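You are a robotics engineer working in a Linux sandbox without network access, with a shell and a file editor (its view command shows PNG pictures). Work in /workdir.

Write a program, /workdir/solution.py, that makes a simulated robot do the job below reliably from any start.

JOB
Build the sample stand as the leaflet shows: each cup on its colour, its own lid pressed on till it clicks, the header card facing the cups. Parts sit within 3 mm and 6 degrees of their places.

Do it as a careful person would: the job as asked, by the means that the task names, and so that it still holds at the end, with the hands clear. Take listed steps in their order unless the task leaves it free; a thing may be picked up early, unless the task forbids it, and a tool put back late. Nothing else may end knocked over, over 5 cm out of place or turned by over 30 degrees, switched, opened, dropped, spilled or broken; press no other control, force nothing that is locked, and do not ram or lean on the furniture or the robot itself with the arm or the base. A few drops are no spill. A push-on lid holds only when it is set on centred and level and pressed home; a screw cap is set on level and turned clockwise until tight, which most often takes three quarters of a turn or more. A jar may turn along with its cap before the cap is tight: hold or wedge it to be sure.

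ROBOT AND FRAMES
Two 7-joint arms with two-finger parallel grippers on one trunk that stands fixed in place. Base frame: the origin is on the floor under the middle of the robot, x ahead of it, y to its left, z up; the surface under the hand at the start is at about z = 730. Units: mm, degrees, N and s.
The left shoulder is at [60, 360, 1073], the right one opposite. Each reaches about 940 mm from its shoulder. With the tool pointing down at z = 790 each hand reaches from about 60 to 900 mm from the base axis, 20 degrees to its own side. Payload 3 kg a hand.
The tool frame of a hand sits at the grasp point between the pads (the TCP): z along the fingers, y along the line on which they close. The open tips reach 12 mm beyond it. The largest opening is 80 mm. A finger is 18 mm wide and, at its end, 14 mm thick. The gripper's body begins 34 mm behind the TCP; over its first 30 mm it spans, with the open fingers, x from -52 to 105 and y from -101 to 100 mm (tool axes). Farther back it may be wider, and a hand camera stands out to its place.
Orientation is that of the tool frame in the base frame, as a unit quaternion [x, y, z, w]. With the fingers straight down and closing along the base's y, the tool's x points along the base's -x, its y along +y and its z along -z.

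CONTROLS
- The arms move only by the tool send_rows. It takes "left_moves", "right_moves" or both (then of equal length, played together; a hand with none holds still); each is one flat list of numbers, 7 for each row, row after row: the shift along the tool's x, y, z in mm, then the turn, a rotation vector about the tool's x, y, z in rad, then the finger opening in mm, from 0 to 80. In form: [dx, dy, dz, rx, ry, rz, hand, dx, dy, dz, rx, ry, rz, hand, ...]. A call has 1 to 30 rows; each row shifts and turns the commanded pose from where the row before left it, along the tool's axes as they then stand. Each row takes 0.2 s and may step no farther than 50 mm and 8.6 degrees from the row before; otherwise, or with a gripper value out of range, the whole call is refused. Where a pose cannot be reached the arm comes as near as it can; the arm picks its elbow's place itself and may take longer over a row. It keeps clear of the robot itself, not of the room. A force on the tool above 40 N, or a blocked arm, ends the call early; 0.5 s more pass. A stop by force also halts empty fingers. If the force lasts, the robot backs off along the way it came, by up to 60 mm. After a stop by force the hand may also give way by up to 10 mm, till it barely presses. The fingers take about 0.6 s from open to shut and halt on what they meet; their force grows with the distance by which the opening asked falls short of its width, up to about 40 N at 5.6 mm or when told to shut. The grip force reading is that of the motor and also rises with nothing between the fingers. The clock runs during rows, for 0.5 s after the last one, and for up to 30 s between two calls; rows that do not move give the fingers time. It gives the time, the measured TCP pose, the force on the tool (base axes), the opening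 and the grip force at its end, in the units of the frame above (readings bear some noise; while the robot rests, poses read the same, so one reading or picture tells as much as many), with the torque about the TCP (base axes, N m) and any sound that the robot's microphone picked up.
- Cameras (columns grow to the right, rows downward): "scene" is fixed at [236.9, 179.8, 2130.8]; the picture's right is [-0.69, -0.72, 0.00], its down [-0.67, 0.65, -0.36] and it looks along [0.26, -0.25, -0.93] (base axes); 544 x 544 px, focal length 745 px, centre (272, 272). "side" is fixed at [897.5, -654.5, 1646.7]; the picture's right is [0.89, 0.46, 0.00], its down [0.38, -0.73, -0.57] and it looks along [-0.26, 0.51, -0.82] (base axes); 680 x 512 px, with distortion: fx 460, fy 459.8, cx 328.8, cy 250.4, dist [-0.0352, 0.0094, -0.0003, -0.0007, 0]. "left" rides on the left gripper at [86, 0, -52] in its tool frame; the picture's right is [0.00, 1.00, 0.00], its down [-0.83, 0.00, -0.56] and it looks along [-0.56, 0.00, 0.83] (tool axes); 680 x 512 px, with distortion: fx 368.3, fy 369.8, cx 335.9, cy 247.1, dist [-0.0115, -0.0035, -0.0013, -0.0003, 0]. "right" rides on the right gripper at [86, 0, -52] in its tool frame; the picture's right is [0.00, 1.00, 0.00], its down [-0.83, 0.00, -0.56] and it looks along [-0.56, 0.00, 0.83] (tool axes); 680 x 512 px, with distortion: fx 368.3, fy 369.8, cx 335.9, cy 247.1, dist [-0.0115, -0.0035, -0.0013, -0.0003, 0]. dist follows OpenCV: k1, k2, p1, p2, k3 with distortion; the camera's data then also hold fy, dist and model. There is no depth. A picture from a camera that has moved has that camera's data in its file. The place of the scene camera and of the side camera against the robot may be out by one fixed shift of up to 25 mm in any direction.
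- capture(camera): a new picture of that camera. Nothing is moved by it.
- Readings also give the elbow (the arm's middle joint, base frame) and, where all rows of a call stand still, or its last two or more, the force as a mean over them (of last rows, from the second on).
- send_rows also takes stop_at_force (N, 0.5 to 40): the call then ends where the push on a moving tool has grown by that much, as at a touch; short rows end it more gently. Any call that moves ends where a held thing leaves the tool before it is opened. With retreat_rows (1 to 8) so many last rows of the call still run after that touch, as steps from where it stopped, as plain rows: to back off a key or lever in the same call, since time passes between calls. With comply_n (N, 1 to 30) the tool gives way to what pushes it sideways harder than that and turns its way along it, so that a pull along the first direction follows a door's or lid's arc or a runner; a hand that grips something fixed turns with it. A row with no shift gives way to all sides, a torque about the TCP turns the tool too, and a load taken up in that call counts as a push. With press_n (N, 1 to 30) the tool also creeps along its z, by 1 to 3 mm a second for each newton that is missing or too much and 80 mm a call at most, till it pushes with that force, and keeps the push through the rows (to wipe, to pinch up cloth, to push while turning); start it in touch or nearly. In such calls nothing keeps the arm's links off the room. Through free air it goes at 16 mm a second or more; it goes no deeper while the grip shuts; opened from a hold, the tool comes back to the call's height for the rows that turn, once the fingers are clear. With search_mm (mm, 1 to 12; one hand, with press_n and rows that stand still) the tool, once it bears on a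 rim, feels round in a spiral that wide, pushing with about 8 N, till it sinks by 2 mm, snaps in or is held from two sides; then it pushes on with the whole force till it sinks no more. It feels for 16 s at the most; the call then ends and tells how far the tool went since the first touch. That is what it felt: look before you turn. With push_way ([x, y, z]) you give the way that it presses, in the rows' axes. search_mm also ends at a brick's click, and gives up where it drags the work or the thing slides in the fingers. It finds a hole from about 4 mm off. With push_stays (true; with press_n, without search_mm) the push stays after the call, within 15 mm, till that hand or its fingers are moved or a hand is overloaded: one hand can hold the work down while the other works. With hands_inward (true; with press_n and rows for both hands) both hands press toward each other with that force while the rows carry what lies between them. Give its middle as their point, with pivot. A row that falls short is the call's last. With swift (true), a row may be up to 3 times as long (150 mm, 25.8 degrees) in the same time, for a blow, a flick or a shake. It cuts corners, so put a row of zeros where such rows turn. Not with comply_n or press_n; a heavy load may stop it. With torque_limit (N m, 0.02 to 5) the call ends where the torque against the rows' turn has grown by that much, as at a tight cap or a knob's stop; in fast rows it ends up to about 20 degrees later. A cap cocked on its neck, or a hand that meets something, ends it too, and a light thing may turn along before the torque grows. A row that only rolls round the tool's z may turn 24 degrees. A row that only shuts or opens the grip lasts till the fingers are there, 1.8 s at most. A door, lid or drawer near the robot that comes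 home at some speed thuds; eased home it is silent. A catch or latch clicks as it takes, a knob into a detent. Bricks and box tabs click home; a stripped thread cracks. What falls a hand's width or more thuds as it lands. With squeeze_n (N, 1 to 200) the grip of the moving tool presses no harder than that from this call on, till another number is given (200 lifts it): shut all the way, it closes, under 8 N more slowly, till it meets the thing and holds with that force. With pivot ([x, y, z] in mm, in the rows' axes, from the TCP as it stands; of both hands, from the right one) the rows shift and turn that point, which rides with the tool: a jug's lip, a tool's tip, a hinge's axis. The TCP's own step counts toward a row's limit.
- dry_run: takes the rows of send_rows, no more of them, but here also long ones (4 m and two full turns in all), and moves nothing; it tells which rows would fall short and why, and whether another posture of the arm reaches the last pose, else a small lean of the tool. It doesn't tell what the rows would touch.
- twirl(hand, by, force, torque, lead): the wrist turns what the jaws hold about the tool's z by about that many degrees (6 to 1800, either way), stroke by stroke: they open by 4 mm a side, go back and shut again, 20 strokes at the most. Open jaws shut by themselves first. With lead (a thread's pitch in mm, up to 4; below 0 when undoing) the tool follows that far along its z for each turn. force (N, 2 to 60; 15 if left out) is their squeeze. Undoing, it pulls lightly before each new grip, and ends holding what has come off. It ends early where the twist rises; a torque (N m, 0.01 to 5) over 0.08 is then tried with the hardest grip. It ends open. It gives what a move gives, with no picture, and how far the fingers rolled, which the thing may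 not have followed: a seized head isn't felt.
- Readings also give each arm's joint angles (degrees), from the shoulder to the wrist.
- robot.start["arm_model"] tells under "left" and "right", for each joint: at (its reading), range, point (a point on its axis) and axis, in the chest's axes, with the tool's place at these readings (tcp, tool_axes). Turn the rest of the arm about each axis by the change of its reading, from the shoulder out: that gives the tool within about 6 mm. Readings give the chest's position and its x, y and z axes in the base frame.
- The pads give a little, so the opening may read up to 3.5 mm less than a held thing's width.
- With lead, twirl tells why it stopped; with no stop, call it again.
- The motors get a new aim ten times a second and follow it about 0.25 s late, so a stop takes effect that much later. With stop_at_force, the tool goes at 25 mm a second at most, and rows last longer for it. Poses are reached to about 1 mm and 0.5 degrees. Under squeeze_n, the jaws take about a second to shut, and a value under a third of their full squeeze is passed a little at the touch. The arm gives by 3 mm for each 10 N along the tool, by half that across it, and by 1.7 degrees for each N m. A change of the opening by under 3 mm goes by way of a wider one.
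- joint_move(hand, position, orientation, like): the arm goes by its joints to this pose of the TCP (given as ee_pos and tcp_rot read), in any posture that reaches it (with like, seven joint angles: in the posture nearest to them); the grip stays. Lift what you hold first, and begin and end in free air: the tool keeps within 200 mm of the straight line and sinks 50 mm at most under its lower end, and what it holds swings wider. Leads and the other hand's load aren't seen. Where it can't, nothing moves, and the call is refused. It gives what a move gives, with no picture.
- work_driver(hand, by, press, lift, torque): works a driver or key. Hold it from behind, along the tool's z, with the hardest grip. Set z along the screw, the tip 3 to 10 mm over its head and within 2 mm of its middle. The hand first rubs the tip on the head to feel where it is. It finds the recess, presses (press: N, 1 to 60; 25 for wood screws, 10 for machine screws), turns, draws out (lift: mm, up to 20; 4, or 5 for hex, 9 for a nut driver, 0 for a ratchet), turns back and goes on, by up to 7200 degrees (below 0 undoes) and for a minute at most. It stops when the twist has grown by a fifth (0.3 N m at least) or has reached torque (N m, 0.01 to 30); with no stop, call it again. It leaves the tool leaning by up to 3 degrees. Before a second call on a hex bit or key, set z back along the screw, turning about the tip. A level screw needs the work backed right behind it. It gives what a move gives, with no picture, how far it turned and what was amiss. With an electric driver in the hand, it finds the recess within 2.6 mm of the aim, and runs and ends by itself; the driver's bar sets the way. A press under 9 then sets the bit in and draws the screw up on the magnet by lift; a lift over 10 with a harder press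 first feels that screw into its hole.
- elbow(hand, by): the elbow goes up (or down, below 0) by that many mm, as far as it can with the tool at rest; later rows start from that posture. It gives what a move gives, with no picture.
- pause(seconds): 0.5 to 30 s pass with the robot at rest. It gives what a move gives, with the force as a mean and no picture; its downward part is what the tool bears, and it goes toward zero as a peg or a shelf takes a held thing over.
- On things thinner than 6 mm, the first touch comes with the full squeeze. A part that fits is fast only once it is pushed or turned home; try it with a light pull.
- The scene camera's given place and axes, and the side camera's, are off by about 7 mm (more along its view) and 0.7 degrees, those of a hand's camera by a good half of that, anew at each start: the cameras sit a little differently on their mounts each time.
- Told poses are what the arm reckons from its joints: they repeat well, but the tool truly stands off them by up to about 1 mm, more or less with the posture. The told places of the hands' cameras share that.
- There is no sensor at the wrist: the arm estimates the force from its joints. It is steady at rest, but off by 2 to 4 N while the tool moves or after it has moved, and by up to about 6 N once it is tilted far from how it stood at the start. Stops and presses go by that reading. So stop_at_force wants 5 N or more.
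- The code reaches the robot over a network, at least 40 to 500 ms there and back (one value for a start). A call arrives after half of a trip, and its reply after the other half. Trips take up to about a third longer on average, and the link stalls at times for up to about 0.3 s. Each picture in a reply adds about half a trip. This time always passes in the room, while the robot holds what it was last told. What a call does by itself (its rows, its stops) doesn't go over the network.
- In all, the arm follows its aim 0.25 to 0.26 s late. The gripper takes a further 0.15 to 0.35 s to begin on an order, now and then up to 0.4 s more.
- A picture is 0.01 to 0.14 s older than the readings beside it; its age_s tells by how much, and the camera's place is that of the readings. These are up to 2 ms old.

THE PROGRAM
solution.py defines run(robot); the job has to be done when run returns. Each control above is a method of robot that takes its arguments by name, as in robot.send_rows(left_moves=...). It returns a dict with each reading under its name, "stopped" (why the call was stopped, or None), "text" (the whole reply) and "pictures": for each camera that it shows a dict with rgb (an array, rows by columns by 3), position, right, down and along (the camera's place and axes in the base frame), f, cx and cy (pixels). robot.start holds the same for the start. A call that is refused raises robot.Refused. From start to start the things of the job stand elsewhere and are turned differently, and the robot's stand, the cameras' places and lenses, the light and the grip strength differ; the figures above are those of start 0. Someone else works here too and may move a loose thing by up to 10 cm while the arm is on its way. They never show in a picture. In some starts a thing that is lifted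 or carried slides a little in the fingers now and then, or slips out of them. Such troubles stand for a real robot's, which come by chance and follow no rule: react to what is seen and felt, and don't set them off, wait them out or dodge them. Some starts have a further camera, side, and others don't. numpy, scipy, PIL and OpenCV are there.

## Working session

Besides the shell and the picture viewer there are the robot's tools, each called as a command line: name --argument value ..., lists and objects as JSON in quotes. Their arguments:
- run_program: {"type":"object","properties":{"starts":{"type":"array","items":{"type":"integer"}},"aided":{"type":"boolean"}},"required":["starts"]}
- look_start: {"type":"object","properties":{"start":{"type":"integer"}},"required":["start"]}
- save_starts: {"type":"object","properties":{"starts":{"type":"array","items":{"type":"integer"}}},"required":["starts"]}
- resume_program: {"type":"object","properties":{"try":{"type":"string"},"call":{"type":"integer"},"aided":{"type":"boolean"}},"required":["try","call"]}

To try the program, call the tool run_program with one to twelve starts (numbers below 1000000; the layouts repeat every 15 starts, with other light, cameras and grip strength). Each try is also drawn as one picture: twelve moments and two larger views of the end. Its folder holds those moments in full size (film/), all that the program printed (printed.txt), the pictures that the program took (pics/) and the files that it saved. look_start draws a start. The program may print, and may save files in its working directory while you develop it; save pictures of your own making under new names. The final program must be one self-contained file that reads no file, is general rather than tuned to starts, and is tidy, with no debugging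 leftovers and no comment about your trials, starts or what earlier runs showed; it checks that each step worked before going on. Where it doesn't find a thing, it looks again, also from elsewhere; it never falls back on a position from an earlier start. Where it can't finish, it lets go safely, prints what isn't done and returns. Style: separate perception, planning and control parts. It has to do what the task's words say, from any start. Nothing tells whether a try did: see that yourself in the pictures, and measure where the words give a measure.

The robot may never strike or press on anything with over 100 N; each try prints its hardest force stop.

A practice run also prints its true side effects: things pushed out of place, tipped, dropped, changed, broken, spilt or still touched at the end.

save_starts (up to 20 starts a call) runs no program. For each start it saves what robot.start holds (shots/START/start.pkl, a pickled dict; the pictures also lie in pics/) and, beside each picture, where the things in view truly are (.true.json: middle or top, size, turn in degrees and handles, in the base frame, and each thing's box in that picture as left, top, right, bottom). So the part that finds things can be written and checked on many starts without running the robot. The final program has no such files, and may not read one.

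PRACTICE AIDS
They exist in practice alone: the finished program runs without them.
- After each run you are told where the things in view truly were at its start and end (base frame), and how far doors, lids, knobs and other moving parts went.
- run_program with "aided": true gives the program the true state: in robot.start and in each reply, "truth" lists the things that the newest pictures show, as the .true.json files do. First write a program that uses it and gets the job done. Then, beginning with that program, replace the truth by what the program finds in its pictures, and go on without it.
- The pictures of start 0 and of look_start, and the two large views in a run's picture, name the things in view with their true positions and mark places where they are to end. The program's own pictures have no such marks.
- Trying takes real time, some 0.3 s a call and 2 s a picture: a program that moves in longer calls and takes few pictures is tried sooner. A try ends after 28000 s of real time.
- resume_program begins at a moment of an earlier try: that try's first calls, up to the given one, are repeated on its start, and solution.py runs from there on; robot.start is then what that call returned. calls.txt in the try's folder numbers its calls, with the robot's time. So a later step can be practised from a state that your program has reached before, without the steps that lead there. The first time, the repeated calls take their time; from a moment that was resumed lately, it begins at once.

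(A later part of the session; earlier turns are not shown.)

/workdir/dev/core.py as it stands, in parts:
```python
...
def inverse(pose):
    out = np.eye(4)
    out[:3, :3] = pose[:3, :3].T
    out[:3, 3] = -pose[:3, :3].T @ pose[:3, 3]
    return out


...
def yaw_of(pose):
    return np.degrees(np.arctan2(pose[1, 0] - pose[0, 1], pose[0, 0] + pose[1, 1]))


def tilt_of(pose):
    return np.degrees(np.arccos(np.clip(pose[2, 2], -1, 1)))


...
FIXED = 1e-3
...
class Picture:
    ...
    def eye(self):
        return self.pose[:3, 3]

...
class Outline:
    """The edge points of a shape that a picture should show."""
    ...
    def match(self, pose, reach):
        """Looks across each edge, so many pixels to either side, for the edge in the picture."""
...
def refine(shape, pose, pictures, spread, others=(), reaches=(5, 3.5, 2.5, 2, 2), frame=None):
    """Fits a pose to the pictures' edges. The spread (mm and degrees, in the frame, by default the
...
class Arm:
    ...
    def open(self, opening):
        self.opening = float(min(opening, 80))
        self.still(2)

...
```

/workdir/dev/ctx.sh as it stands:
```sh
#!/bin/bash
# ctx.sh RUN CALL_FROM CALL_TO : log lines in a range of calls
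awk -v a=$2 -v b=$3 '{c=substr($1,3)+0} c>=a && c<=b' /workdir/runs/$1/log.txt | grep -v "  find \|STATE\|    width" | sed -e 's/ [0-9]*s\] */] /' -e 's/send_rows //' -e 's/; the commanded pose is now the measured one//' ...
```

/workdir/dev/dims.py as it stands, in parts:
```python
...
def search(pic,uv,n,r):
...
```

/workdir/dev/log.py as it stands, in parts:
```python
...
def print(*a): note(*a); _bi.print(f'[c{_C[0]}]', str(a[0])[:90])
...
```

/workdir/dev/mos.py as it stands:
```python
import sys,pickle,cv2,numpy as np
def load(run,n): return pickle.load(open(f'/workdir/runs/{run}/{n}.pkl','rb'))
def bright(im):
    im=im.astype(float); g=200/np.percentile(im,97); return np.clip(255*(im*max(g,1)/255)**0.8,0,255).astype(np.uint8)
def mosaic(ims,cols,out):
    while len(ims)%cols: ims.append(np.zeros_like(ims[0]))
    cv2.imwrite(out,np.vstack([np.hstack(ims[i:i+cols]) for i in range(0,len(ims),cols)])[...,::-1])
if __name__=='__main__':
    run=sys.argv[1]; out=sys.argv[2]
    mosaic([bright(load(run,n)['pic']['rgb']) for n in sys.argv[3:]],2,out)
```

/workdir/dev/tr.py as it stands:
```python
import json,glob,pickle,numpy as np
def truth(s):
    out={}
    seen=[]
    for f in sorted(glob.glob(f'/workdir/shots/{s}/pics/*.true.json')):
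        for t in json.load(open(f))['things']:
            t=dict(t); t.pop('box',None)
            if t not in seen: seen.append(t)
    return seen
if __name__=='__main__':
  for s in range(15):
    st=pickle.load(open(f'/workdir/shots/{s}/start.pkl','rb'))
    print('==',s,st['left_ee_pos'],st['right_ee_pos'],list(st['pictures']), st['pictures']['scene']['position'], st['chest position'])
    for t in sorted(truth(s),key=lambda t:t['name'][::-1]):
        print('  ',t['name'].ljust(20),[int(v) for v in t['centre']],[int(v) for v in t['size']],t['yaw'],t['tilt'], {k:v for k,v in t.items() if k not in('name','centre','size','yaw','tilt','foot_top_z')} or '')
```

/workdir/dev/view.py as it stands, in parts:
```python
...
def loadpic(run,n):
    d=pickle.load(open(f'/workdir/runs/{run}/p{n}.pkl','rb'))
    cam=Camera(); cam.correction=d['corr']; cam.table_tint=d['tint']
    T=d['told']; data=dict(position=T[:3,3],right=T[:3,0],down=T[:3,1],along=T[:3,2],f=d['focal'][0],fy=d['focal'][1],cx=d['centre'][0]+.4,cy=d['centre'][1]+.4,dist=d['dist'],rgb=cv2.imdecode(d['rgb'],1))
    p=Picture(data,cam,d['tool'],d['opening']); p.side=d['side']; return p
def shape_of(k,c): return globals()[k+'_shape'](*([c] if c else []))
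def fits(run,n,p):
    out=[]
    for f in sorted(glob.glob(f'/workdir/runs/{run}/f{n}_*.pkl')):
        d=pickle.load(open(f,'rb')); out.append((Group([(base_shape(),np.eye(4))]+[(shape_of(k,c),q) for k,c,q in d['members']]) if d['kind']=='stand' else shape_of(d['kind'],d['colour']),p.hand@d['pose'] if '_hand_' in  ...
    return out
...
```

View /tmp/v.png

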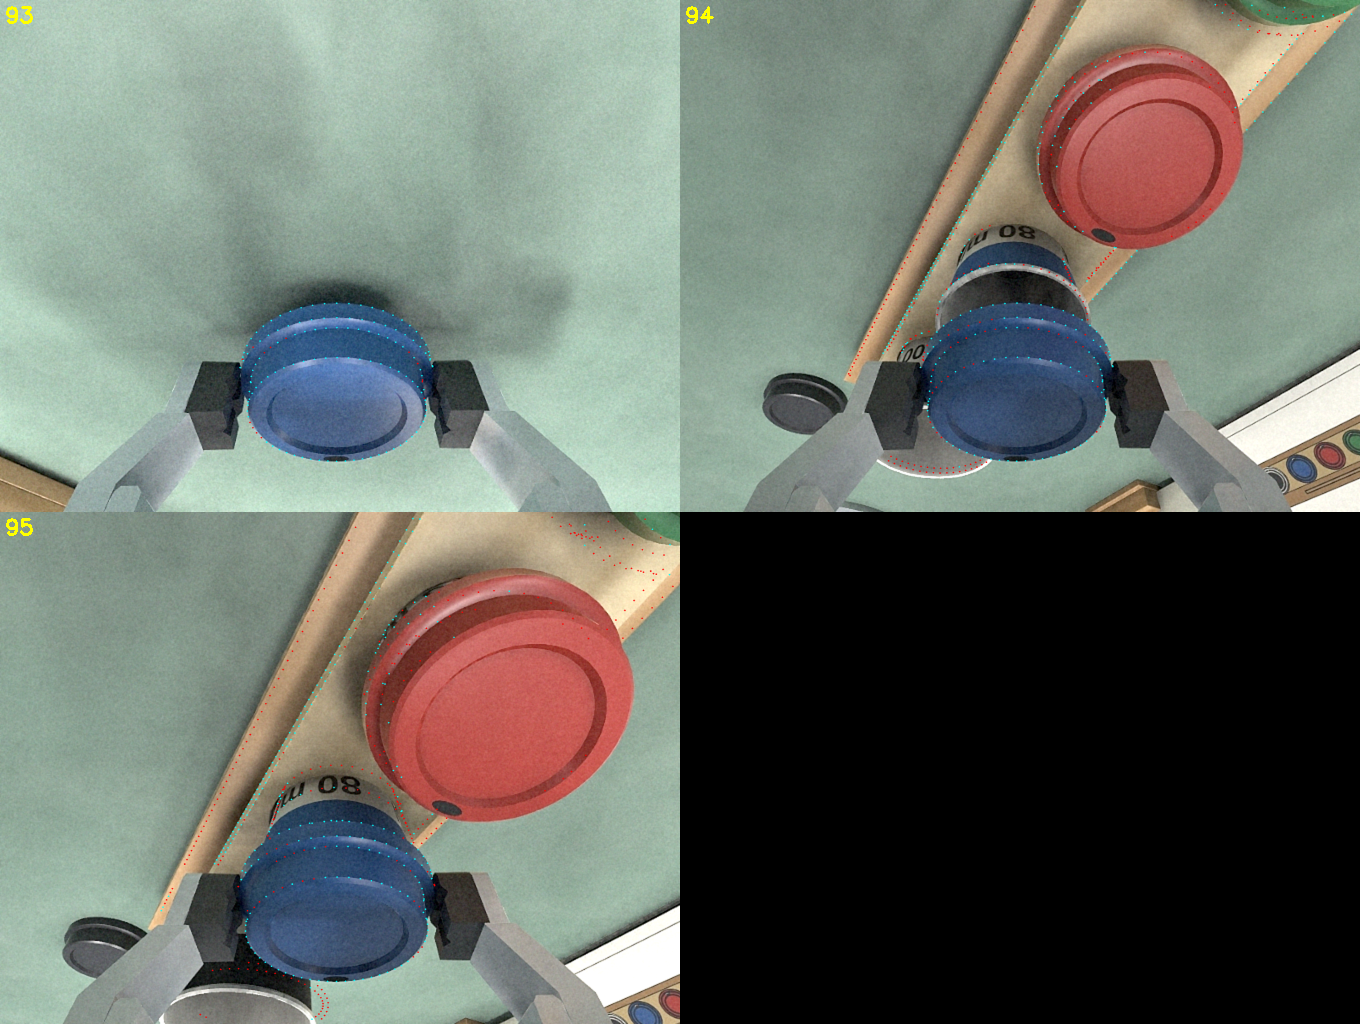

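```bash
cd /workdir/dev; cat data.py; cat > t21.py <<'EOF'
from view import *
import re,time
run=sys.argv[1]
fs=sorted(glob.glob(f'/workdir/runs/{run}/f*_see_stand.pkl'),key=lambda f:int(re.search(r'/f(\d+)_',f)[1]))
for f in fs[int(sys.argv[2]):int(sys.argv[3])]:
    n=int(re.search(r'/f(\d+)_',f)[1]); d=pickle.load(open(f,'rb')); p=loadpic(run,n)
    held=[(s,q) for s,q in fits(run,n,p) if not isinstance(s,Group)][:1]
    M=[('base','',np.eye(4))]+d['members']; S=[(shape_of(k,c),d['pose']@q) for k,c,q in M]
    out=[]; t=time.time()
    for (k,c,q),(s,P) in zip(M,S):
        others=[o for o in S if o[0] is not s]+held
        o=Outline(p,s,P,others)
        if len(o)<25: continue
        a0=o.match(P,2).hit.mean()
        r=refine(s,P,[p],(1.5,1.5,FIXED,FIXED,FIXED,.3),others,(6,4,3,2,2))
        dv=(inverse(d['pose'])@r.pose-q)[:2,3]
        out.append(f'{c[:3]}{k[:2]} {len(o)} {a0:.2f}>{r.agreement:.2f} {dv[0]:+.1f},{dv[1]:+.1f}')
    print(n,p.side[0],' | '.join(out))
print([(k,c,q[:3,3].round(1).tolist(),round(yaw_of(q),1),round(tilt_of(q),1)) for k,c,q in M])
EOF
python3 t21.py 030_start13 6 100
```

```text
from core import *
import pickle,glob,os
from tr import truth
from mos import load,bright,mosaic
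np.set_printoptions(precision=2,suppress=True,linewidth=200)
STARTS=[0,1,2,3,4,6,7,10,11,14]
def survey(s):
    cams={h:Camera() for h in('left','right')}; pics=[]
    for h in('right','left'):
        for i in range(7):
            d=load(f'006_start{s}',f'{h}{i}'); L=d['last']
            tool=shift(*L[h+'_ee_pos']); tool[:3,:3]=Rotation.from_quat(L[h+'_tcp_rot']).as_matrix()
            p=Picture(d['pic'],cams[h],tool,L[h+'_width']); p.name=f'{h}{i}'; pics.append(p)
    return cams,pics
def true_things(s):
    out=[]
    for t in truth(s%15):
        w=t['name'].split(); kind={'base':'base','shelf':'shelf','upright':'upright','peg':'peg','card':'card','cup':'cup','lid':'lid'}[w[-1]]
        out.append((kind,w[0] if kind in('cup','lid') else None,flat(*t['centre'][:2],730+(6.1 if kind=='card' else 0),t['yaw'])))
    return out
def overlay(p,items,scale=2):
    im=cv2.resize(bright(p.rgb),None,fx=scale,fy=scale,interpolation=cv2.INTER_CUBIC)
    for shape,pose,*oth in items:
        o=Outline(p,shape,pose,oth[0] if oth else ())
        if len(o)<1: continue
        m=o.match(pose,2)
        for u,h in zip(o.place(pose)[1],m.hit): cv2.circle(im,tuple(((u+.5)*scale*4-2).astype(int)),4,(0,255,255) if h else (255,0,0),-1,cv2.LINE_AA,2)
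    return im
def kit():
    return [Thing('base',base_shape()),Thing('shelf',shelf_shape()),Thing('card',card_shape())]+[Thing('cup',cup_shape(c),c) for c in COLOURS]+[Thing('upright',upright_shape()) for _ in 'ab']+[Thing('lid',lid_shape(c),c) for c in COLOURS]+[Thing('peg',peg_shape()) for _ in 'ab']
def solved(s):
    cams,pics=survey(s); S=pickle.load(open(f'/workdir/dev/S{s}.pkl','rb')); things=kit()
    for h,c in cams.items(): c.correction=S['cams'][h]; learn_table_tint(c,[p for p in pics if p.camera is c],730)
    for t,p in zip(things,S['poses']): t.pose=p
    return cams,pics,things,S['level']
def crop(p,shape,pose,others=(),size=60,scale=3,spots=True):
    im=overlay(p,[(shape,pose,others)],scale)
    if spots:
      for tint,sp,w in shape.patches:
        sp=sp[~shape.hides(sp,apply(inverse(pose),p.eye),-.4)]; u,_=p.project(apply(pose,sp)); ok=(lookup(p.tints,u)&BIT[tint]>0)==w
        for q,o in zip(u,ok): cv2.drawMarker(im,tuple(((q+.5)*scale).astype(int)),(0,255,0) if o else (255,0,255),cv2.MARKER_CROSS,6)
    c=(p.project(apply(pose,shape.corners().mean(0)))[0]*scale).astype(int); n=size*scale
    im=cv2.copyMakeBorder(im,n,n,n,n,0); c=np.clip(c,0,np.array(im.shape[1::-1])-2*n); return im[c[1]:c[1]+2*n,c[0]:c[0]+2*n].copy()
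34 r ba 100 1.00>1.00 -0.0,-0.2 | sh 171 0.99>0.99 +0.1,+0.1 | up 40 0.35>0.89 -0.3,-2.2
35 r ba 96 0.58>0.88 -0.4,-0.7 | sh 161 0.97>0.91 +0.0,+0.2 | up 54 0.69>0.91 -0.0,+0.7
40 r ba 90 1.00>1.00 -0.0,-0.3 | sh 164 0.99>0.99 +0.1,+0.1 | up 42 0.50>0.84 -0.0,-1.6
41 r ba 76 0.88>0.94 -0.0,-0.3 | sh 167 0.97>0.96 -0.1,+0.3 | up 51 0.73>0.85 +0.0,+0.7
46 l ba 236 0.86>0.94 -0.4,-0.1 | sh 260 0.88>0.92 -0.0,+0.5 | up 65 0.42>0.40 +0.0,+0.6 | pe 72 0.64>0.93 +0.1,-0.4
47 l ba 90 0.38>0.90 -0.4,-0.5 | sh 156 0.86>0.88 -0.0,+0.2 | up 65 0.20>0.27 -0.1,+0.2 | pe 69 0.67>0.93 +0.1,-0.4
51 r ba 130 0.28>0.95 -0.3,-0.7 | sh 260 0.97>0.97 +0.0,+0.1
52 r ba 69 0.33>0.89 -0.3,-0.6 | sh 187 0.95>0.95 -0.0,-0.0 | yelcu 64 0.42>0.59 -0.8,+0.4
53 r ba 133 0.29>0.97 -0.2,-0.8 | sh 264 0.98>0.97 +0.0,+0.0
54 r ba 102 0.21>0.85 -0.2,-0.6 | sh 194 0.93>0.93 +0.0,-0.0 | yelcu 45 0.51>0.66 -0.3,+0.2
59 l ba 143 0.67>0.91 -0.2,-0.5 | sh 148 0.84>0.90 +0.1,+0.0 | grecu 138 0.65>0.60 +0.0,+0.0 | pe 65 0.62>0.97 -1.7,+0.4
60 l ba 59 0.51>0.88 -0.2,-0.4 | sh 92 0.66>0.76 +0.4,+0.0 | grecu 140 0.70>0.72 -0.0,+0.0
65 l ba 169 0.59>1.00 +0.2,-0.4 | sh 184 0.71>0.81 +0.2,+0.1 | redcu 152 0.57>0.66 -0.1,+0.2
66 l ba 147 0.46>0.99 +0.4,-0.5 | sh 129 0.65>0.73 +0.3,-0.0 | redcu 123 0.66>0.65 +0.0,-0.0
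71 l ba 61 0.23>0.95 +0.9,-0.6 | sh 132 0.80>0.91 +0.8,-0.2 | blucu 102 0.51>0.66 +0.1,+0.0 | pe 62 0.76>0.93 -0.4,+0.6
72 l ba 38 0.08>0.89 +0.6,-0.7 | sh 117 0.81>0.82 +0.3,-0.2 | blucu 93 0.61>0.68 +0.1,+0.1
77 r ba 108 0.41>0.99 +0.1,-0.7 | sh 83 0.98>0.96 +0.3,-0.0 | yelcu 93 0.41>0.85 -0.7,+0.4 | grecu 136 0.71>0.77 +0.0,+0.0
78 r ba 59 0.49>0.97 +0.0,-0.7 | sh 71 0.86>0.88 +0.2,-0.0 | grecu 137 0.42>0.45 -0.1,+0.0 | up 58 0.43>0.53 -0.2,+0.4
83 r ba 80 0.50>0.96 +0.0,-0.5 | sh 150 0.91>0.97 +0.2,+0.2 | grecu 93 0.89>0.92 +0.2,+0.1 | redcu 163 0.64>0.66 +0.1,-0.1 | blucu 34 0.26>0.53 -0.1,+0.5
84 r ba 57 0.37>0.72 -0.0,-0.3 | sh 113 0.87>0.87 +0.1,+0.1 | redcu 160 0.51>0.53 +0.1,-0.2 | yelli 49 0.71>0.80 +0.2,-0.1
89 r ba 82 0.41>0.98 +0.0,-0.6 | sh 156 0.90>0.93 +0.2,+0.1 | redcu 101 0.77>0.93 +0.5,-0.1 | blucu 163 0.60>0.71 -0.5,+0.1 | yelli 50 0.68>0.80 +0.2,+0.2
90 r ba 57 0.32>0.81 +0.0,-0.6 | sh 104 0.90>0.87 +0.3,-0.0 | redcu 25 0.64>0.65 +0.5,-0.0 | blucu 162 0.52>0.38 -1.2,+0.1 | greli 44 0.23>0.83 +0.3,+0.4
94 r ba 78 0.26>0.82 +0.0,-1.4 | sh 138 0.77>0.70 -0.1,-0.3 | blucu 97 0.26>0.38 -3.4,+0.5 | blacu 34 0.06>0.04 -8.5,+0.1 | greli 37 0.27>0.29 +5.2,-0.6 | redli 117 0.39>0.21 +0.9,-0.0
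95 r ba 57 0.05>0.18 +0.0,-0.3 | sh 104 0.88>0.35 -0.1,+0.4 | blucu 39 0.31>0.23 -10.4,+0.6 | blacu 37 0.05>0.05 -24.1,+0.8 | redli 82 0.28>0.23 +2.1,+0.2
[('base', '', [0.0, 0.0, 0.0], np.float64(0.0), np.float64(0.0)), ('shelf', '', [0.1, -7.7, 37.9], np.float64(-0.0), np.float64(0.1)), ('cup', 'yellow', [-132.6, -7.7, 21.5], np.float64(-0.2), np.float64(0.8)), ('cup', 'green', [-74.1, -7.4, 22.2], np.float64(150.4), np.float64(2.4)), ('cup', 'red', [-10.9, -7.4, 22.6], np.float64(15.2), np.float64(6.6)), ('cup', 'blue', [55.9, -7.8, 22.2], np.float64(-29.8), np.float64(0.5)), ('cup', 'black', [125.5, -7.3, 22.2], np.float64(29.9), np.float64(0.4)), ('upright', '', [-175.8, -9.2, 10.2], np.float64(0.0), np.float64(0.8)), ('upright', '', [176.1, -9.8, 10.4], np.float64(-0.1), np.float64(0.9)), ('lid', 'yellow', [-132.7, -7.7, 58.8], np.float64(165.0), np.float64(0.7)), ('lid', 'green', [-74.0, -7.4, 63.9], np.float64(150.3), np.float64(1.9)), ('lid', 'red', [-11.1, -7.0, 66.4], np.float64(149.9), np.float64(5.7)), ('peg', '', [176.4, -10.0, 48.2], np.float64(-0.6), np.float64(0.4)), ('peg', '', [-175.8, -10.1, 46.8], np.float64(0.3), np.float64(0.4))]
```

```bash
cd /workdir; dev/ctx.sh 030_start24 60 130 150; echo; dev/ctx.sh 030_start16 112 128 150; cd dev; python3 view.py 030_start24 31 32 33 34 35 
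```

```text
[c61 p20] see upright agree 0.99/178 moved [-0.48 -0.17 -0.29 -0. -0. -0.52]
[c63 p20] settle [-0.77 -0.03 -0.17 0. 0. 0.05]
[c64 p20] feel short 0.07 F [-0.9 0.6 -0.2]
[c65 p20] shut 21.7 32.9
[c67 p21] hand upright agree 0.84/128 moved [-0.05 0.04 0.01 -0.04 -0.53 -0.08]
[c67 p21] lifted upright 21.7 32.8
[c69 p22] hand upright agree 0.85/129 moved [-0.08 -0.04 0.06 -0.04 0.26 -0.29]
[c69 p22] see stand agree 1.00/140 moved [ 0.35 -0.61 -0.46 0. 0.01 -0.15]
[c73 p22] settle [ 0.08 0.35 0.05 0.24 -0.12 -0.16]
[c74 p22] {'stop_at_force': 6.0} stopped in row 6 (left hand): touch
[c74 p22] feel short 1.95 F [0. 2.3 0.4]
[c75 p23] hand upright agree 0.76/88 moved [-0.23 0.02 0. 0.04 0.41 -0.14]
[c75 p23] see stand agree 1.00/130 moved [-0.11 -0.01 -0.07 0. -0. -0.02]
[c75 p23] misfit upright 0.7 [ 0.4 -0.21 0.07 -0.24 0.24 0.25]
[c79 p24] see upright agree 0.98/139 moved [-0.54 0.06 0.07 0.1 -0.06 -0.41]
[c79 p24] misfit upright 0.33 [-0.14 -0.16 0.15 -0.13 0.18 -0.16]
[c80 p24] TAKE shelf left cost 6.0 at [713. 43. 742.] lean 0 roll 71 w 25.5 40 
[c82 p25] see shelf agree 0.97/507 moved [-0.24 -0.73 -0.7 0. -0. -0.06]
[c84 p25] settle [-0.25 0.18 0.53 0.11 0.23 0.08]
[c85 p25] feel short 0.57 F [ 0.9 -0.6 0.5]
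[c86 p25] shut 21.2 32.9
[c88 p26] hand shelf agree 0.99/210 moved [ 0.04 -0.01 -0.32 -0.13 -0.24 0.01]
[c88 p26] lifted shelf 21.2 33.4
[c90 p27] hand shelf agree 0.78/211 moved [ 0.15 -0.01 -0. 0.04 -0.17 0.12]
[c90 p27] see stand agree 0.99/223 moved [-0.06 0.24 0.3 0. -0.01 0.03]
[c94 p27] settle [-0.01 0.12 0.02 -0.08 0.04 0.41]
[c95 p27] {'stop_at_force': 6.0} stopped in row 11 (left hand): touch
[c95 p27] feel short 2.11 F [-0.1 0.5 1.2]
[c96 p28] hand shelf agree 0.92/211 moved [-0.15 -0.05 0. -0.02 0.13 -0.1 ]
[c96 p28] see stand agree 0.96/109 moved [ 0.06 -0.4 0.04 -0. -0. -0.05]
[c96 p28] misfit shelf 1.46 [ 0.57 0.66 -0.14 0.04 -0.04 -0.18]
[c100 p29] see shelf agree 0.99/490 moved [ 0.04 -0.75 0.01 0.4 -0.04 0.17]
[c100 p29] misfit shelf 0.88 [ 0.61 -0.08 -0.13 0.44 -0.08 -0.01]
[c102 p29] TAKE peg right cost 2.0 at [482. -39. 742.] lean 0 roll -110 w 8.8 23 
[c104 p30] see peg agree 0.75/123 moved [-0.67 2.99 0.11 -0. 0. 0.27]
[c106 p30] settle [-0.06 0.29 0.33 -0.19 -0.31 -0.04]
[c107 p30] feel short 0.97 F [-1.6 1.7 0.5]
[c108 p30] shut 8.3 24.1
[c110 p31] hand peg agree 0.74/34 moved [-6.11 -0.25 3.09 0.1 8.54 0.28]
[c110 p31] lifted peg 8.3 23.5
[c112 p32] hand peg agree 0.68/44 moved [-0.07 -0.24 -0.44 0.15 1.94 0.39]
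[c112 p32] see stand agree 0.92/299 moved [ 1.68 -2.8 0.62 -0.01 -0.01 -0.05]
[c112 p32] see upright agree 0.72/47 moved [ 0.24 1.5 0.01 0. -0. 0.01]
[c113 p32] settle [-0.28 -0.14 0.09 0.07 -0.09 -0.36]
[c114 p32] {'stop_at_force': 6.0} stopped in row 7 (right hand): touch
[c114 p32] feel short 29.09 F [ 0. -0.3 -0.1]
[c115 p33] hand peg agree 0.64/42 moved [-0.03 -0.34 0.39 0.14 -1.26 -0.21]
[c115 p33] see stand agree 0.52/290 moved [ 0.23 0.62 0.17 0. -0.01 0.13]
[c115 p33] misfit peg 29.48 [ -0.51 -29.22 0.42 1.28 -0.29 0.38]
[c118 p34] hand peg agree 0.69/49 moved [-0. -0.12 0.22 0.02 -1.36 -0.26]
[c118 p34] see stand agree 0.50/308 moved [ 0.04 -0.14 0.01 0. -0. 0.06]
[c118 p34] see upright agree 0.50/44 moved [-0.03 0.23 0. -0. -0. -0.04]
[c122 p34] settle [ 0.23 0.01 0.12 0.24 -0.07 -0.07]
[c123 p34] {'stop_at_force': 6.0} stopped in row 10 (right hand): touch
[c123 p34] feel short 20.78 F [ 2. 1.7 -0.6]
[c124 p34] {'stop_at_force': 6.0} stopped in row 6 (right hand): touch
[c124 p34] feel short 10.37 F [0.5 1.2 1.1]
[c125 p34] {'stop_at_force': 6.0} stopped in row 4 (right hand): touch
[c125 p34] feel short 3.88 F [ 0.8 2.2 -0.7]
[c126 p35] hand peg agree 0.81/26 moved [-0. -0.08 0.17 0.01 0.92 0.14]
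[c126 p35] see stand agree 0.19/294 moved [ 0.27 -2.42 -0.05 -0. -0. 0.01]
[c126 p35] Trouble: the stand is not where it was.
[c127 p35] still held True
[c130 p36] hand peg agree 0.76/51 moved [ 0.02 -0.08 0.19 -0.02 -1.09 -0.3 ]

[c113 p34] hand peg agree 0.75/52 moved [ 0.07 0.1 -0.14 -0.02 -0.18 -0.03]
[c115 p35] hand peg agree 0.81/53 moved [ 0.08 -0.05 0.21 0. 0.2 0.12]
[c115 p35] see stand agree 0.96/247 moved [ 1.58 -0.05 0.03 -0.01 -0.01 0.12]
[c115 p35] see upright agree 0.81/21 moved [-0.11 0.22 -0. -0. -0. 0.01]
[c117 p35] settle [-0.02 0.42 0. -0.01 -0.1 0.46]
[c118 p35] feel short 0.66 F [-1.7 -0.1 -1.3]
[c119 p36] hand peg agree 0.50/10 moved [ 0.01 0. 0.52 0. -0.01 -0. ]
[c119 p36] see stand agree 0.61/287 moved [-0.79 2.4 0.15 0. -0. 0.09]
[c119 p36] misfit peg 2.96 [ 0.21 -2.87 -0.07 0.04 0.01 -0.53]
[c122 p37] hand peg agree 0.76/58 moved [ 5.34 0.05 -2.1 -0.04 -3.15 0.16]
[c122 p37] see stand agree 0.92/261 moved [ 0.04 -2.76 -0.02 -0. 0.01 -0.21]
[c122 p37] see upright agree 0.94/16 moved [-0.08 1.18 0.02 0. -0. 0. ]
[c123 p37] settle [ 0.5 -0.34 0.24 -0.27 -0.28 -0.08]
[c124 p37] {'stop_at_force': 6.0} stopped in row 10 (right hand): touch
[c124 p37] feel short 20.06 F [ 0.1 0.8 -0.3]
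[c125 p37] {'stop_at_force': 6.0} stopped in row 3 (right hand): touch
[c125 p37] feel short 18.06 F [0.6 0.3 1. ]
[c126 p37] {'stop_at_force': 6.0} stopped in row 3 (right hand): touch
[c126 p37] feel short 16.66 F [-0.9 -0.5 0.6]
[c127 p38] hand peg agree 0.57/21 moved [ 0.01 0.06 0.08 -0. -0.01 0.02]
[c127 p38] see stand agree 0.37/244 moved [-0.26 2.66 0.11 -0. -0. 0.04]
[c127 p38] Trouble: the stand is not where it was.
[c128 p38] still held True
```

View /tmp/v.png

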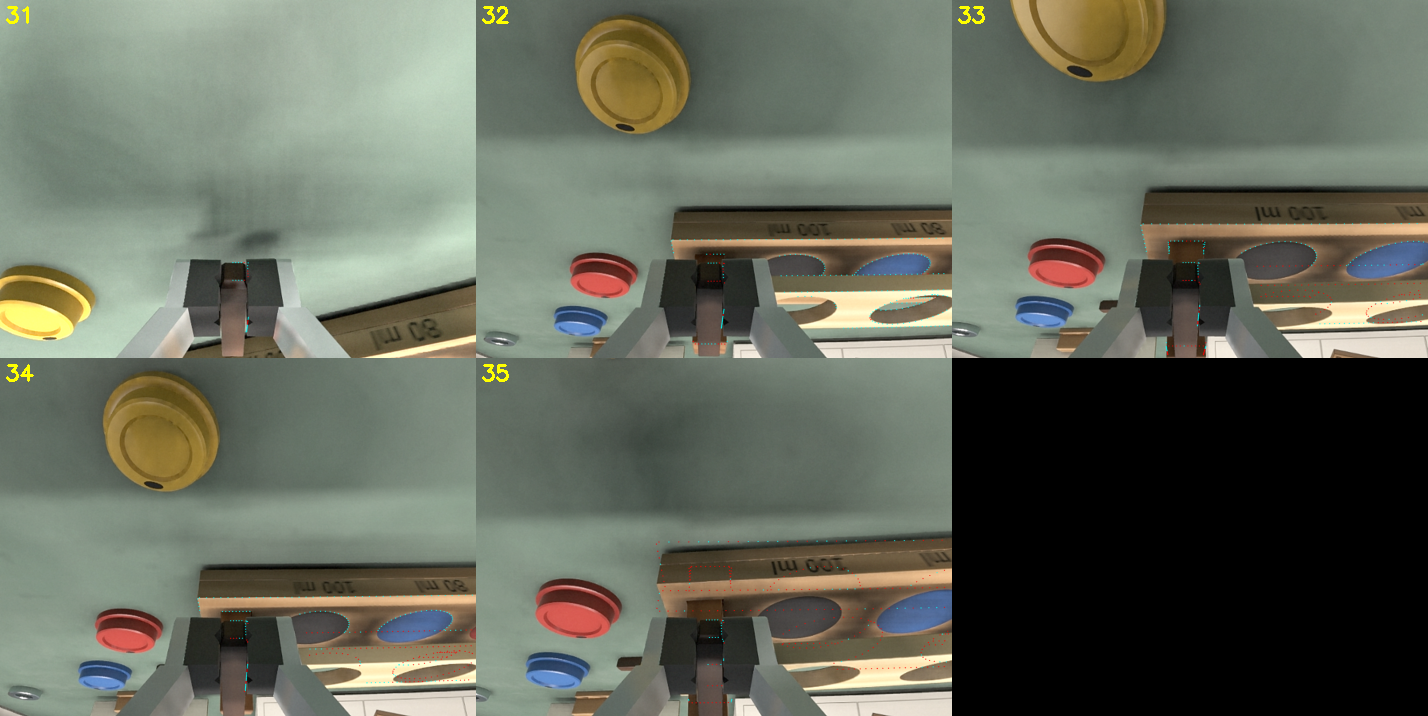

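```bash
cd /workdir; for r in runs/030_*; do echo "== $r"; awk '/TAKE/{on=($0~/TAKE peg/ && $0!~/rough/)} on' $r/log.txt | grep "TAKE\|peg agree\|feel short\|misfit\|upright agree\|Trouble" | sed -e 's/ [0-9]*s\] */] /' -e 's/  */ /g' -e 's/\[c[0-9]* //' -e 's/agree //' -e 's/moved //' -e 's/ F \[.*//' | awk '{printf "%s%s", ($2=="TAKE"?"\n":" | "), $0} END{print ""}' | sed -e 's/\([0-9]\.[0-9]\)[0-9]/\1/g' -e 's/p[0-9]*\] \(feel\|misfit\|see upright\)/\1/g' -e 's/ peg//g'| cut -c1-620 | head -4; done
```

```text
== runs/030_start12

p32] TAKE right cost 2.0 at [ 765. -214. 742.] lean 0 roll 6 w 8.8 23  | p33] see 0.7/159 [ 0.0 0.2 -0.1 0. -0. -0.2] | feel short 0.2 | p34] hand 1.0/48 [-0.1 -0.0 -0.2 0.0 0.1 0.0] | p35] hand 0.9/48 [-0. -0. -0. 0.0 -0.0 0.0] | p36] hand 0.9/47 [ 0.0 0.0 -0.0 0.0 0.0 -0.1] | see upright 0.9/22 [-0.1 -0.7 0.0 -0. -0. 0.0] | feel short 0.6 | p37] hand 0.6/10 [-0. 0. 0.0 -0.0 -0.2 0.0] | misfit 0.6 [-0.0 -0.5 -0.2 0.2 0.0 0.0] | p38] see 0.7/80 [ 0.1 -0.8 -0.2 -0.5 -0.1 -0.0] | misfit 1.4 [ 0.0 -1.3 -0.4 -0.3 -0.0 -0. ]
p38] TAKE left cost 2.3 at [764. 46. 742.] lean 0 roll 49 w 8.8 23  | p39] see 0.9/123 [ 0.3 -0.8 0.1 -0. -0. 0.0] | feel short 0.5 | p40] hand 0.7/41 [-0. 0.0 -0.2 -0.0 -0.2 -0.0] | p41] hand 0.9/41 [ 0.0 -0.0 -0.0 -0.0 0.0 0.0] | p42] hand 0.7/41 [ 0.0 -0.0 -0.0 -0. -0.0 0.1] | see upright 0.8/15 [-0. -0.0 0. 0. -0. 0. ] | feel short 0.8 | p43] hand 1.0/10 [ 0.0 0. -0.0 0.0 1.0 -0. ] | misfit 1.4 [ 0.3 -1.0 -0.9 0.0 -0.0 -0.1] | p44] see 0.8/67 [-0.2 -0.9 -0.2 -0.2 -0.0 0.3] | misfit 2.3 [ 0.0 -1.9 -1.1 -0.2 -0.1 0.1]
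== runs/030_start13

p30] TAKE right cost 2.9 at [ 736. -334. 743.] lean 0 roll -3 w 8.8 23  | p31] see 0.8/124 [ 0.2 -0.1 -0.1 0. 0. -0.2] | feel short -0.3 | p32] hand 1.0/52 [ 0.0 -0.1 -0.4 0.0 0.3 0.0] | p33] hand 0.8/52 [ 0.0 -0. -0.1 -0.0 0.0 0.0] | p34] hand 0.9/52 [ 0.0 -0.0 -0.1 0.0 0.1 -0.1] | see upright 0.8/35 [-0.3 -2.2 -0.0 -0. 0. 0.0] | feel short -0.0 | p35] hand 1.0/15 [ 0.0 -0.0 -0.1 0.0 0.8 -0.0] | misfit 0.5 [-0.0 0.1 0.4 0.0 -0.0 -0.2] | p36] see 0.8/73 [ 0.3 -0.3 -0.1 -0.4 -0.0 -0.2] | misfit 0.5 [ 0.3 -0.2 0.2 -0.3 -0.0 -0.4]
p36] TAKE right cost 5.0 at [ 771. -267. 743.] lean 0 roll -34 w 8.8 29  | p37] see 0.9/158 [ 0.4 -0.1 -0.1 0. -0. 0.0] | feel short 0.3 | p38] hand 0.8/48 [ 0.1 -0.1 0.4 0.0 -0.0 0.2] | p39] hand 1.0/48 [ 0.0 -0.0 0.1 0.0 -0.1 -0.1] | p40] hand 1.0/50 [ 0.0 0.0 -0.0 -0.0 -0.5 -0.1] | see upright 0.8/34 [-0.0 -1.6 -0.0 -0. -0. 0.0] | feel short 0.7 | p41] hand 1.0/15 [ 0.0 -0.0 0.0 0. 0.3 -0.0] | misfit 1.2 [ 0.1 -0.4 -0.9 0.1 -0.3 0.3] | p42] see 0.8/67 [-0.2 -0.4 -0.1 -0.2 -0.0 -0.1] | misfit 1.4 [-0.0 -0.8 -1.0 -0.1 -0.3 0.2]
== runs/030_start15

p31] TAKE right cost 0.0 at [ 731. -385. 743.] lean 0 roll -87 w 8.8 23  | p32] see 0.8/124 [ 0.5 -0.2 0.0 0. 0. -0.1] | feel short 0.1 | p32] Trouble: the fingers missed the. | see upright 0.8/856 [ 0.0 -0. -0.9 0.1 0.2 0.0] | see upright 0.8/946 [-0.6 -1.0 -0.5 -0.6 0.2 -0.2]
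p50] TAKE right cost 0.0 at [ 701. -356. 743.] lean 0 roll 90 w 8.8 23  | p51] see 0.8/124 [-0.6 -0.2 -0.0 -0. -0. 0.1] | feel short -0.3 | p52] hand 0.8/95 [ 0.1 0.1 0.2 -0.0 0.8 -0.1 ] | p53] hand 0.9/95 [-0.1 0.0 0.2 -0.0 0. -0.0] | see upright 0.6/30 [-0.0 -0.0 -0. -0. -0. -0.1] | feel short -0.3 | p54] hand 0.9/61 [ 0. -0.0 -0.0 -0.0 -0.0 0.0] | misfit 0.5 [ 0.1 -0.4 -0.1 0.0 -0.1 -0.0] | p55] see 0.8/77 [-0.0 -0.5 -0.1 0.4 -0.0 0.0] | misfit 1.1 [ 0.1 -0.9 -0.3 0.4 -0.1 -0.0]
p55] TAKE right cost 2.7 at [ 840. -386. 743.] lean 0 roll -67 w 8.8 23  | p56] see 0.8/124 [ 0.0 0.7 -0.0 0. -0. 0.2] | feel short -0.3 | p57] hand 0.8/94 [ 0.4 0.2 0.2 -0.0 -0.2 0.1] | p58] hand 0.9/94 [ 0.1 -0. 0.1 0.0 1.1 -0.1] | p59] hand 0.9/94 [ 0.1 -0.0 -0.0 0.0 0.1 0.0] | see upright 1.0/28 [ 0. 0.8 0. -0. 0. 0.1] | feel short -0.0 | p60] hand 0.7/54 [-0.0 -0.0 -0.2 -0.0 0.5 -0.0] | misfit 1.6 [-0.2 -1.3 0.1 0.7 0.0 0.6] | p61] see 0.9/78 [-0.0 -0.8 -0.1 0.3 -0.0 -0.0] | misfit 2.4 [-0.3 -2.1 0.0 1.1 0.0 0.5]
== runs/030_start16

p31] TAKE right cost 7.6 at [ 685. -144. 742.] lean 0 roll -43 w 8.8 33  | p32] see 0.9/156 [-0.9 0.0 0.1 -0. -0. -0.0] | feel short 0.2 | p33] hand 0.7/54 [ 0.0 -0.1 1.0 -0. -1.4 0.4] | p34] hand 0.7/52 [ 0.0 0.1 -0.1 -0.0 -0.1 -0.0] | p35] hand 0.8/53 [ 0.0 -0.0 0.2 0. 0.2 0.1] | see upright 0.8/21 [-0.1 0.2 -0. -0. -0. 0.0] | feel short 0.6 | p36] hand 0.5/10 [ 0.0 0. 0.5 0. -0.0 -0. ] | misfit 2.9 [ 0.2 -2.8 -0.0 0.0 0.0 -0.5] | p37] hand 0.7/58 [ 5.3 0.0 -2.1 -0.0 -3.1 0.1] | see upright 0.9/16 [-0.0 1.1 0.0 0. -0. 0. ] | feel short 20.0 | feel short 18.0 | feel short 16.6 | p38] hand 0.5/21 [ 0.0 0.0 0.0 -0
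p57] TAKE right cost 0.0 at [ 379. -111. 742.] lean 0 roll 7 w 8.8 23  | p58] see 0.9/124 [ 0.1 1.0 0.1 -0. 0. -0.2] | feel short 0.2 | p59] hand 0.8/96 [ 0.7 0.0 -0.3 -0.0 0.1 -0.1 ] | p60] hand 0.9/96 [ 0.6 -0.0 -0.3 -0.0 0.9 0.0] | p61] hand 0.9/96 [-0.0 -0.0 -0.1 -0.0 -0.3 0.0] | see upright 1.0/28 [ 0.2 -0.3 0. 0. 0. 0.2] | feel short 0.6 | p62] hand 0.8/57 [ 0.1 -0.0 -0.0 0.0 0.1 0.0] | misfit 0.4 [ 0.2 -0.0 -0.1 0.3 0.0 -0.4 ] | p63] see 0.8/77 [-0.1 -0.4 -0.2 0.4 0.0 0.6] | misfit 0.9 [ 0.0 -0.4 -0.3 0.8 0.1 0.2]
p84] TAKE left cost 0.4 at [405. -86. 742.] lean 0 roll 112 w 8.8 23  | p85] see 0.8/123 [ 1.2 -0.5 -0.0 0. 0. 0.2] | feel short 0.1 | p86] hand 0.9/93 [ 0.5 0.0 -0.3 0.0 0.7 -0.0] | p87] hand 0.9/93 [ 0.4 0.0 -0.7 0. -0. -0.0] | p88] hand 0.9/93 [ 0.0 -0.0 -0.0 0.0 -0.0 0.0] | see upright 0.6/45 [ 0.4 -0.0 0. 0. 0. 0.2] | feel short 0.6 | p89] hand 0.9/55 [-0.1 0.0 0.0 0.0 0.3 0.0] | misfit 1.1 [ 0.7 -0.7 -0.1 0.4 -0.1 -0.0] | p90] see 0.8/77 [ 0.1 -0.5 -0.0 0.3 -0.1 0.1] | misfit 1.8 [ 0.8 -1.3 -0.2 0.7 -0.2 0.1]
== runs/030_start17

p75] TAKE right cost 0.0 at [ 494. -226. 742.] lean 0 roll 126 w 8.8 23  | p76] see 0.8/124 [-0.0 0.2 -0.1 -0. 0. -0.0] | feel short -0.1 | p77] hand 0.9/94 [ 0.4 -0.0 -0.4 -0.0 1.0 -0.0] | p78] hand 0.8/94 [ 0.0 0.1 -0.0 -0.0 0.0 -0.0] | p79] hand 0.9/94 [-0.2 -0.1 0.2 -0.0 -0.2 0.0] | see upright 1.0/28 [ 0.0 -0.0 0. 0. 0. -0.1] | feel short -1.1 | p80] hand 0.7/55 [ 0.1 0.0 -0.5 -0.0 0.1 0.0] | misfit 1.8 [ 0.1 1.7 0.2 -0.0 -0.0 -0.2 ] | p81] see 0.7/75 [-0.2 -0.0 -0.3 0.5 -0.0 -0.1] | misfit 1.7 [-0.1 1.6 -0.0 0.4 -0.1 -0.3]
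p81] TAKE left cost 3.0 at [439. 87. 742.] lean 0 roll 84 w 8.8 29  | p82] see 0.8/157 [ 0.0 -0.1 0. 0. -0. 0.0] | feel short 0.3 | p83] hand 0.7/124 [ 0.6 0.1 0.6 -0.2 0.6 0.3] | p84] hand 0.8/126 [ 0.6 -0.3 -0.8 0.0 2.3 0.0] | see upright 0.6/79 [-0.3 1.5 0.0 0. -0. -0.1] | feel short 0.1 | p85] hand 0.9/64 [ 0.5 -0.0 1.3 -0. 0.4 -0.0] | misfit 1.7 [-0.2 -0.1 -1.3 0.5 -0.4 -0.0] | p86] see 0.8/74 [ 0.1 0.2 0.2 -0.1 0.0 -0.0] | misfit 1.4 [-0.1 0.1 -1.1 0.4 -0.4 -0.1]
== runs/030_start18

p32] TAKE right cost 0.0 at [ 644. -203. 742.] lean 0 roll 45 w 8.8 23  | p33] see 0.8/124 [-0.1 0.4 -0.0 -0. 0. 0.6 ] | feel short 0.7 | p34] hand 0.8/93 [ 0.4 -0.0 -0.3 0.0 0.1 0.4] | p35] hand 0.9/93 [ 0.3 -0.1 -0.2 0.0 0.4 0.0] | p36] hand 0.8/93 [-0.0 0.0 -0.2 -0.0 -0.4 -0.0] | see upright 0.9/32 [-0.0 0.0 0. -0. -0. -0.0] | feel short -0.5 | p37] hand 0.8/53 [ 0.0 -0.0 0.0 -0.0 0.1 -0.0] | misfit 1.1 [-0.0 1.0 0.1 0.3 0.0 -0.3] | p38] see 0.8/77 [-0.4 -0.2 -0.1 0.3 0.0 -0.5] | misfit 1.3 [-0.5 0.7 0. 0.7 0.1 -0.9]
p38] TAKE right cost 0.0 at [ 693. -310. 742.] lean 0 roll 47 w 8.8 23  | p39] see 0.8/123 [ 0.0 0.4 -0.0 -0. -0. -0.2 ] | feel short 0.0 | p40] hand 0.8/93 [ 0.5 -0.1 -0.2 0. 0.3 -0.4] | p41] hand 0.8/93 [ 0.2 -0.0 -0.2 0.0 0.2 0.0] | p42] hand 0.8/93 [ 0.1 0.0 -0.2 -0.0 -0.2 0.0] | see upright 0.6/30 [-0.2 -0.2 -0.0 -0. -0. -0.2] | feel short 0.1 | p43] hand 0.8/55 [-0.3 0.0 0.4 -0.0 0.6 0.2 ] | misfit 1.1 [ 0.0 -0.9 0.0 0.5 -0.2 -0.1] | p44] see 0.8/77 [-0.1 -0.0 -0.1 0.3 0.0 -0.2] | misfit 1.2 [-0.0 -0.9 -0.0 0.8 -0.1 -0.3]
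== runs/030_start19

== runs/030_start21

p30] TAKE right cost 0.0 at [ 699. -373. 742.] lean 0 roll -10 w 8.8 23  | p31] see 0.8/123 [ 0.4 -0.5 -0.0 0. -0. -0.1] | feel short -0.0 | p32] hand 0.9/95 [ 0.3 0.0 0.3 -0.0 0.9 -0.0] | p33] hand 0.9/95 [ 0.4 -0.0 -0.6 0.0 -0.0 0.1] | p34] hand 0.9/95 [ 0.1 -0.0 -0.1 0.0 0.0 0.0] | see upright 0.7/51 [ 0.1 0.0 0. 0. 0. -0.0] | feel short 0.4 | p35] hand 0.8/57 [-0.1 -0.0 0.0 0.0 0.4 -0. ] | misfit 1.1 [-0.1 -0.4 0.8 0.3 -0.0 -0.1] | p36] see 0.8/77 [-0.1 -0.5 -0.2 0.4 0.0 0.1 ] | misfit 1.4 [-0.3 -0.9 0.5 0.8 0.0 -0.0]
p46] TAKE left cost 2.5 at [377. 289. 742.] lean 0 roll -132 w 8.8 26  | p47] see 0.8/158 [0.1 0.4 0.1 0. 0. 0.1] | feel short 0.1 | p48] hand 0.7/93 [ 0.3 0.1 0.0 -0.0 2.5 0.1] | p49] hand 0.7/93 [ 0.2 -0.0 -0.2 0. 0.2 0.0] | see upright 0.7/28 [ 0.0 0.4 0. -0. 0. 0.1] | feel short 0.3 | p50] hand 0.8/54 [ 0.3 -0.0 0.9 0.0 -0.2 -0.0] | misfit 1.6 [-0.2 -0.5 -1.5 -0.0 0.0 0.2] | p51] see 0.8/77 [ 0.0 -0.3 -0.0 0.2 0.0 -0.0] | misfit 1.8 [-0.1 -0.9 -1.5 0.1 0.1 0.2]
== runs/030_start22

p32] TAKE right cost 0.0 at [660. -62. 743.] lean 0 roll 17 w 8.8 23  | p33] see 0.9/124 [ 0.3 0.2 -0.0 -0. 0. -0.2] | feel short 0.3 | p34] hand 0.9/94 [ 0.1 0.1 -0.1 -0.0 0.7 0.3] | p35] hand 0.9/94 [-0.0 -0.0 0.0 0.0 0.0 0.1] | p36] hand 0.9/95 [ 0.2 0.0 -0.2 0.0 0.4 -0.2] | see upright 1.0/34 [-0.4 1.0 0.0 -0. -0. 0.1] | feel short 0.4 | p37] hand 0.7/58 [-0.0 -0.0 0.0 0.0 -0.1 -0.0] | misfit 0.3 [-0.2 -0.0 0.1 -0.1 -0.2 0.2] | p38] see 0.8/79 [-0.4 -0.3 -0.1 0.2 0.0 0.0] | misfit 0.9 [-0.6 -0.4 0.0 0.0 -0.2 0.2]
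p52] TAKE left cost 1.4 at [645. 3. 743.] lean 0 roll -9 w 8.8 23  | p53] see 0.8/123 [ 0.2 -0.3 -0. 0. 0. -0.4 ] | feel short 0.0 | p54] hand 0.8/93 [ 0.1 0.0 -0.2 0.0 0.2 0.3] | p55] hand 0.8/93 [ 0.0 -0.0 -0.0 0.0 0.0 0.0] | p56] hand 0.8/93 [-0. -0.0 0.0 -0.0 0.0 -0.1] | see upright 0.6/98 [ 0.0 -0. 0. 0. -0. -0.0] | feel short 0.7 | p57] hand 0.7/57 [ 0.0 -0.0 -0.0 -0.0 0.1 -0.1 ] | misfit 0.7 [ 0.3 -0.1 -0.2 0.1 0.3 0.4] | p58] see 0.7/77 [ 0.2 1.1 -0.1 0.2 -0.0 -0.8] | misfit 1.3 [ 0.6 1.0 -0.4 0.4 0.2 -0.4]
== runs/030_start24

p29] TAKE right cost 2.0 at [482. -39. 742.] lean 0 roll -110 w 8.8 23  | p30] see 0.7/123 [-0.6 2.9 0.1 -0. 0. 0.2] | feel short 0.9 | p31] hand 0.7/34 [-6.1 -0.2 3.0 0.1 8.5 0.2] | p32] hand 0.6/44 [-0.0 -0.2 -0.4 0.1 1.9 0.3] | see upright 0.7/47 [ 0.2 1.5 0.0 0. -0. 0.0] | feel short 29.0 | p33] hand 0.6/42 [-0.0 -0.3 0.3 0.1 -1.2 -0.2] | misfit 29.4 [ -0.5 -29.2 0.4 1.2 -0.2 0.3] | p34] hand 0.6/49 [-0. -0.1 0.2 0.0 -1.3 -0.2] | see upright 0.5/44 [-0.0 0.2 0. -0. -0. -0.0] | feel short 20.7 | feel short 10.3 | feel short 3.8 | p35] hand 0.8/26 [-0. -0.0 0.1 0.0 0.9 0.1] | p35] Trouble: the stand is not wher
p64] TAKE right cost 0.0 at [379. -53. 742.] lean 0 roll 1 w 8.8 23  | p65] see 0.8/123 [ 1.4 -1.6 0.2 0. 0. 0.1] | feel short 0.3 | p66] hand 0.4/90 [ -5.4 -0.1 6.7 0.0 -24.9 0.0] | p67] hand 0.4/88 [-0.0 -0.0 -0.0 0.0 0.0 -0.1] | p67] Trouble: the stand is not where it was. | p68] hand 0.4/88 [-0.0 -0.0 0.5 0.0 -0.7 -0.0] | feel short -0.4 | see upright 0.4/937 [ 0.0 2.9 -0.0 -0.2 0.4 0.9] | see upright 0.2/1440 [ 2.1 2.7 -0.0 -0.0 -0.0 0.2]
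p86] TAKE right cost 0.2 at [452. 17. 742.] lean 0 roll 1 w 8.8 23  | p87] see 0.9/124 [ 2.2 -1.2 0.2 0. 0. -0.2 ] | feel short 0.8 | p88] hand 0.4/90 [ -4.8 -0.1 5.8 -0.0 -26.7 0.2] | p89] hand 0.4/90 [ 0.1 -0. 0.1 -0.0 -0.5 0.0] | p89] Trouble: the stand is not where it was. | p90] hand 0.4/90 [ 0.1 -0.0 0.4 0. -1.4 -0.0] | feel short -0.0 | see upright 0.5/940 [ 0.1 3.1 -0.3 -0.2 0.3 1.4] | see upright 0.2/1458 [2.1 2.8 0.0 0.0 0.0 0.2 ]
== runs/030_start25

p31] TAKE right cost 4.1 at [ 592. -212. 742.] lean 0 roll 95 w 8.8 26  | p32] see 0.8/158 [ 0.7 0.2 -0.1 -0. 0. 0.1] | feel short 0.3 | p33] hand 0.8/45 [ 0.0 -0.0 0.1 0.0 -1.1 0.0] | p34] hand 0.8/45 [ 0.0 0.0 0.0 -0.0 -0.6 -0.2] | see upright 0.8/22 [-0.0 -0.2 -0. 0. -0. -0.0] | feel short -0.2 | p35] hand 0.5/10 [-0.0 0. -0.4 -0. 0.0 0. ] | misfit 0.3 [-0.0 0.2 -0.1 -0.1 0.1 0.2] | p36] see 0.8/72 [ 0.2 -1.6 -0.2 -0.2 0.0 0.0] | misfit 1.5 [ 0.1 -1.4 -0.3 -0.3 0.1 0.3 ]
p36] TAKE left cost 0.0 at [787. 146. 742.] lean 0 roll 69 w 8.8 23  | p37] see 0.8/123 [-0.3 0.0 -0.0 0. -0. 0.1 ] | feel short -0.1 | p38] hand 0.9/92 [ 0.0 0.0 0.1 -0.0 0.4 0.2] | p39] hand 0.8/93 [ 0.3 0.0 -0.2 0.0 0.3 0.0] | see upright 0.4/84 [ 0. 0.0 -0. -0. 0. -0.0] | feel short 0.2 | p40] hand 0.7/54 [ 0.1 0.0 -0.4 0.0 -0.4 -0.1] | misfit 0.5 [ 0.0 0.2 0.3 -0.2 -0. 0.2] | p41] see 0.6/75 [-0.0 -0.3 0.0 0.1 -0.0 -0.0] | misfit 0.3 [-0.0 -0.0 0.3 -0.0 -0.0 0.1]
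== runs/030_start5

p39] TAKE right cost 0.0 at [ 395. -231. 743.] lean 0 roll -113 w 8.8 23  | p40] see 0.8/124 [ 0.2 0.0 -0.0 0. 0. 1.3] | feel short -0.1 | p41] hand 0.8/94 [ 0.5 0.0 -0.3 0.0 0.7 -0.2] | p42] hand 0.9/94 [ 0.1 0.0 -0.0 -0.0 0.3 0.0] | p43] hand 0.8/94 [-0.0 0.0 0.1 -0.0 0.0 -0.0] | see upright 0.7/30 [ 0.0 -0.0 0. 0. 0. 0.0] | feel short -0.0 | p44] hand 0.8/58 [ 0.0 0.0 -0.0 -0.0 0.2 0.0] | misfit 0.6 [ 0.4 -0.2 0.1 0.1 0.1 0.1] | p45] see 0.8/77 [-0.0 -0.1 -0.2 0.3 -0.0 -0.0] | misfit 0.6 [ 0.4 -0.3 -0.0 0.4 0.1 0.1 ]
p53] TAKE left cost 1.2 at [ 395. -232. 743.] lean 0 roll 59 w 8.8 23  | p54] see 0.8/123 [-0.5 -0.2 -0.1 0. 0. 0.7] | feel short 0.4 | p55] hand 0.9/94 [ 0. -0.1 -0.1 0.0 0.1 -0.0] | p56] hand 0.9/93 [ 0.1 0.0 -0.0 0.0 0.4 0.0] | p57] hand 0.9/93 [ 0.1 0.0 -0.0 0.0 0.1 -0.0] | see upright 0.7/74 [ 0.0 0.6 -0.0 0. 0. -0.0] | feel short 0.1 | p58] hand 0.8/54 [ 0.1 0.0 -0.7 0.0 -0.8 -0. ] | misfit 1.1 [-0.4 -0.3 0.5 -0.7 0.1 -0.2] | p59] see 0.7/77 [ 0.1 0.6 -0.1 0.2 0. 0.0] | misfit 0.7 [-0.2 0.3 0.3 -0.5 0.1 -0.2 ]
```

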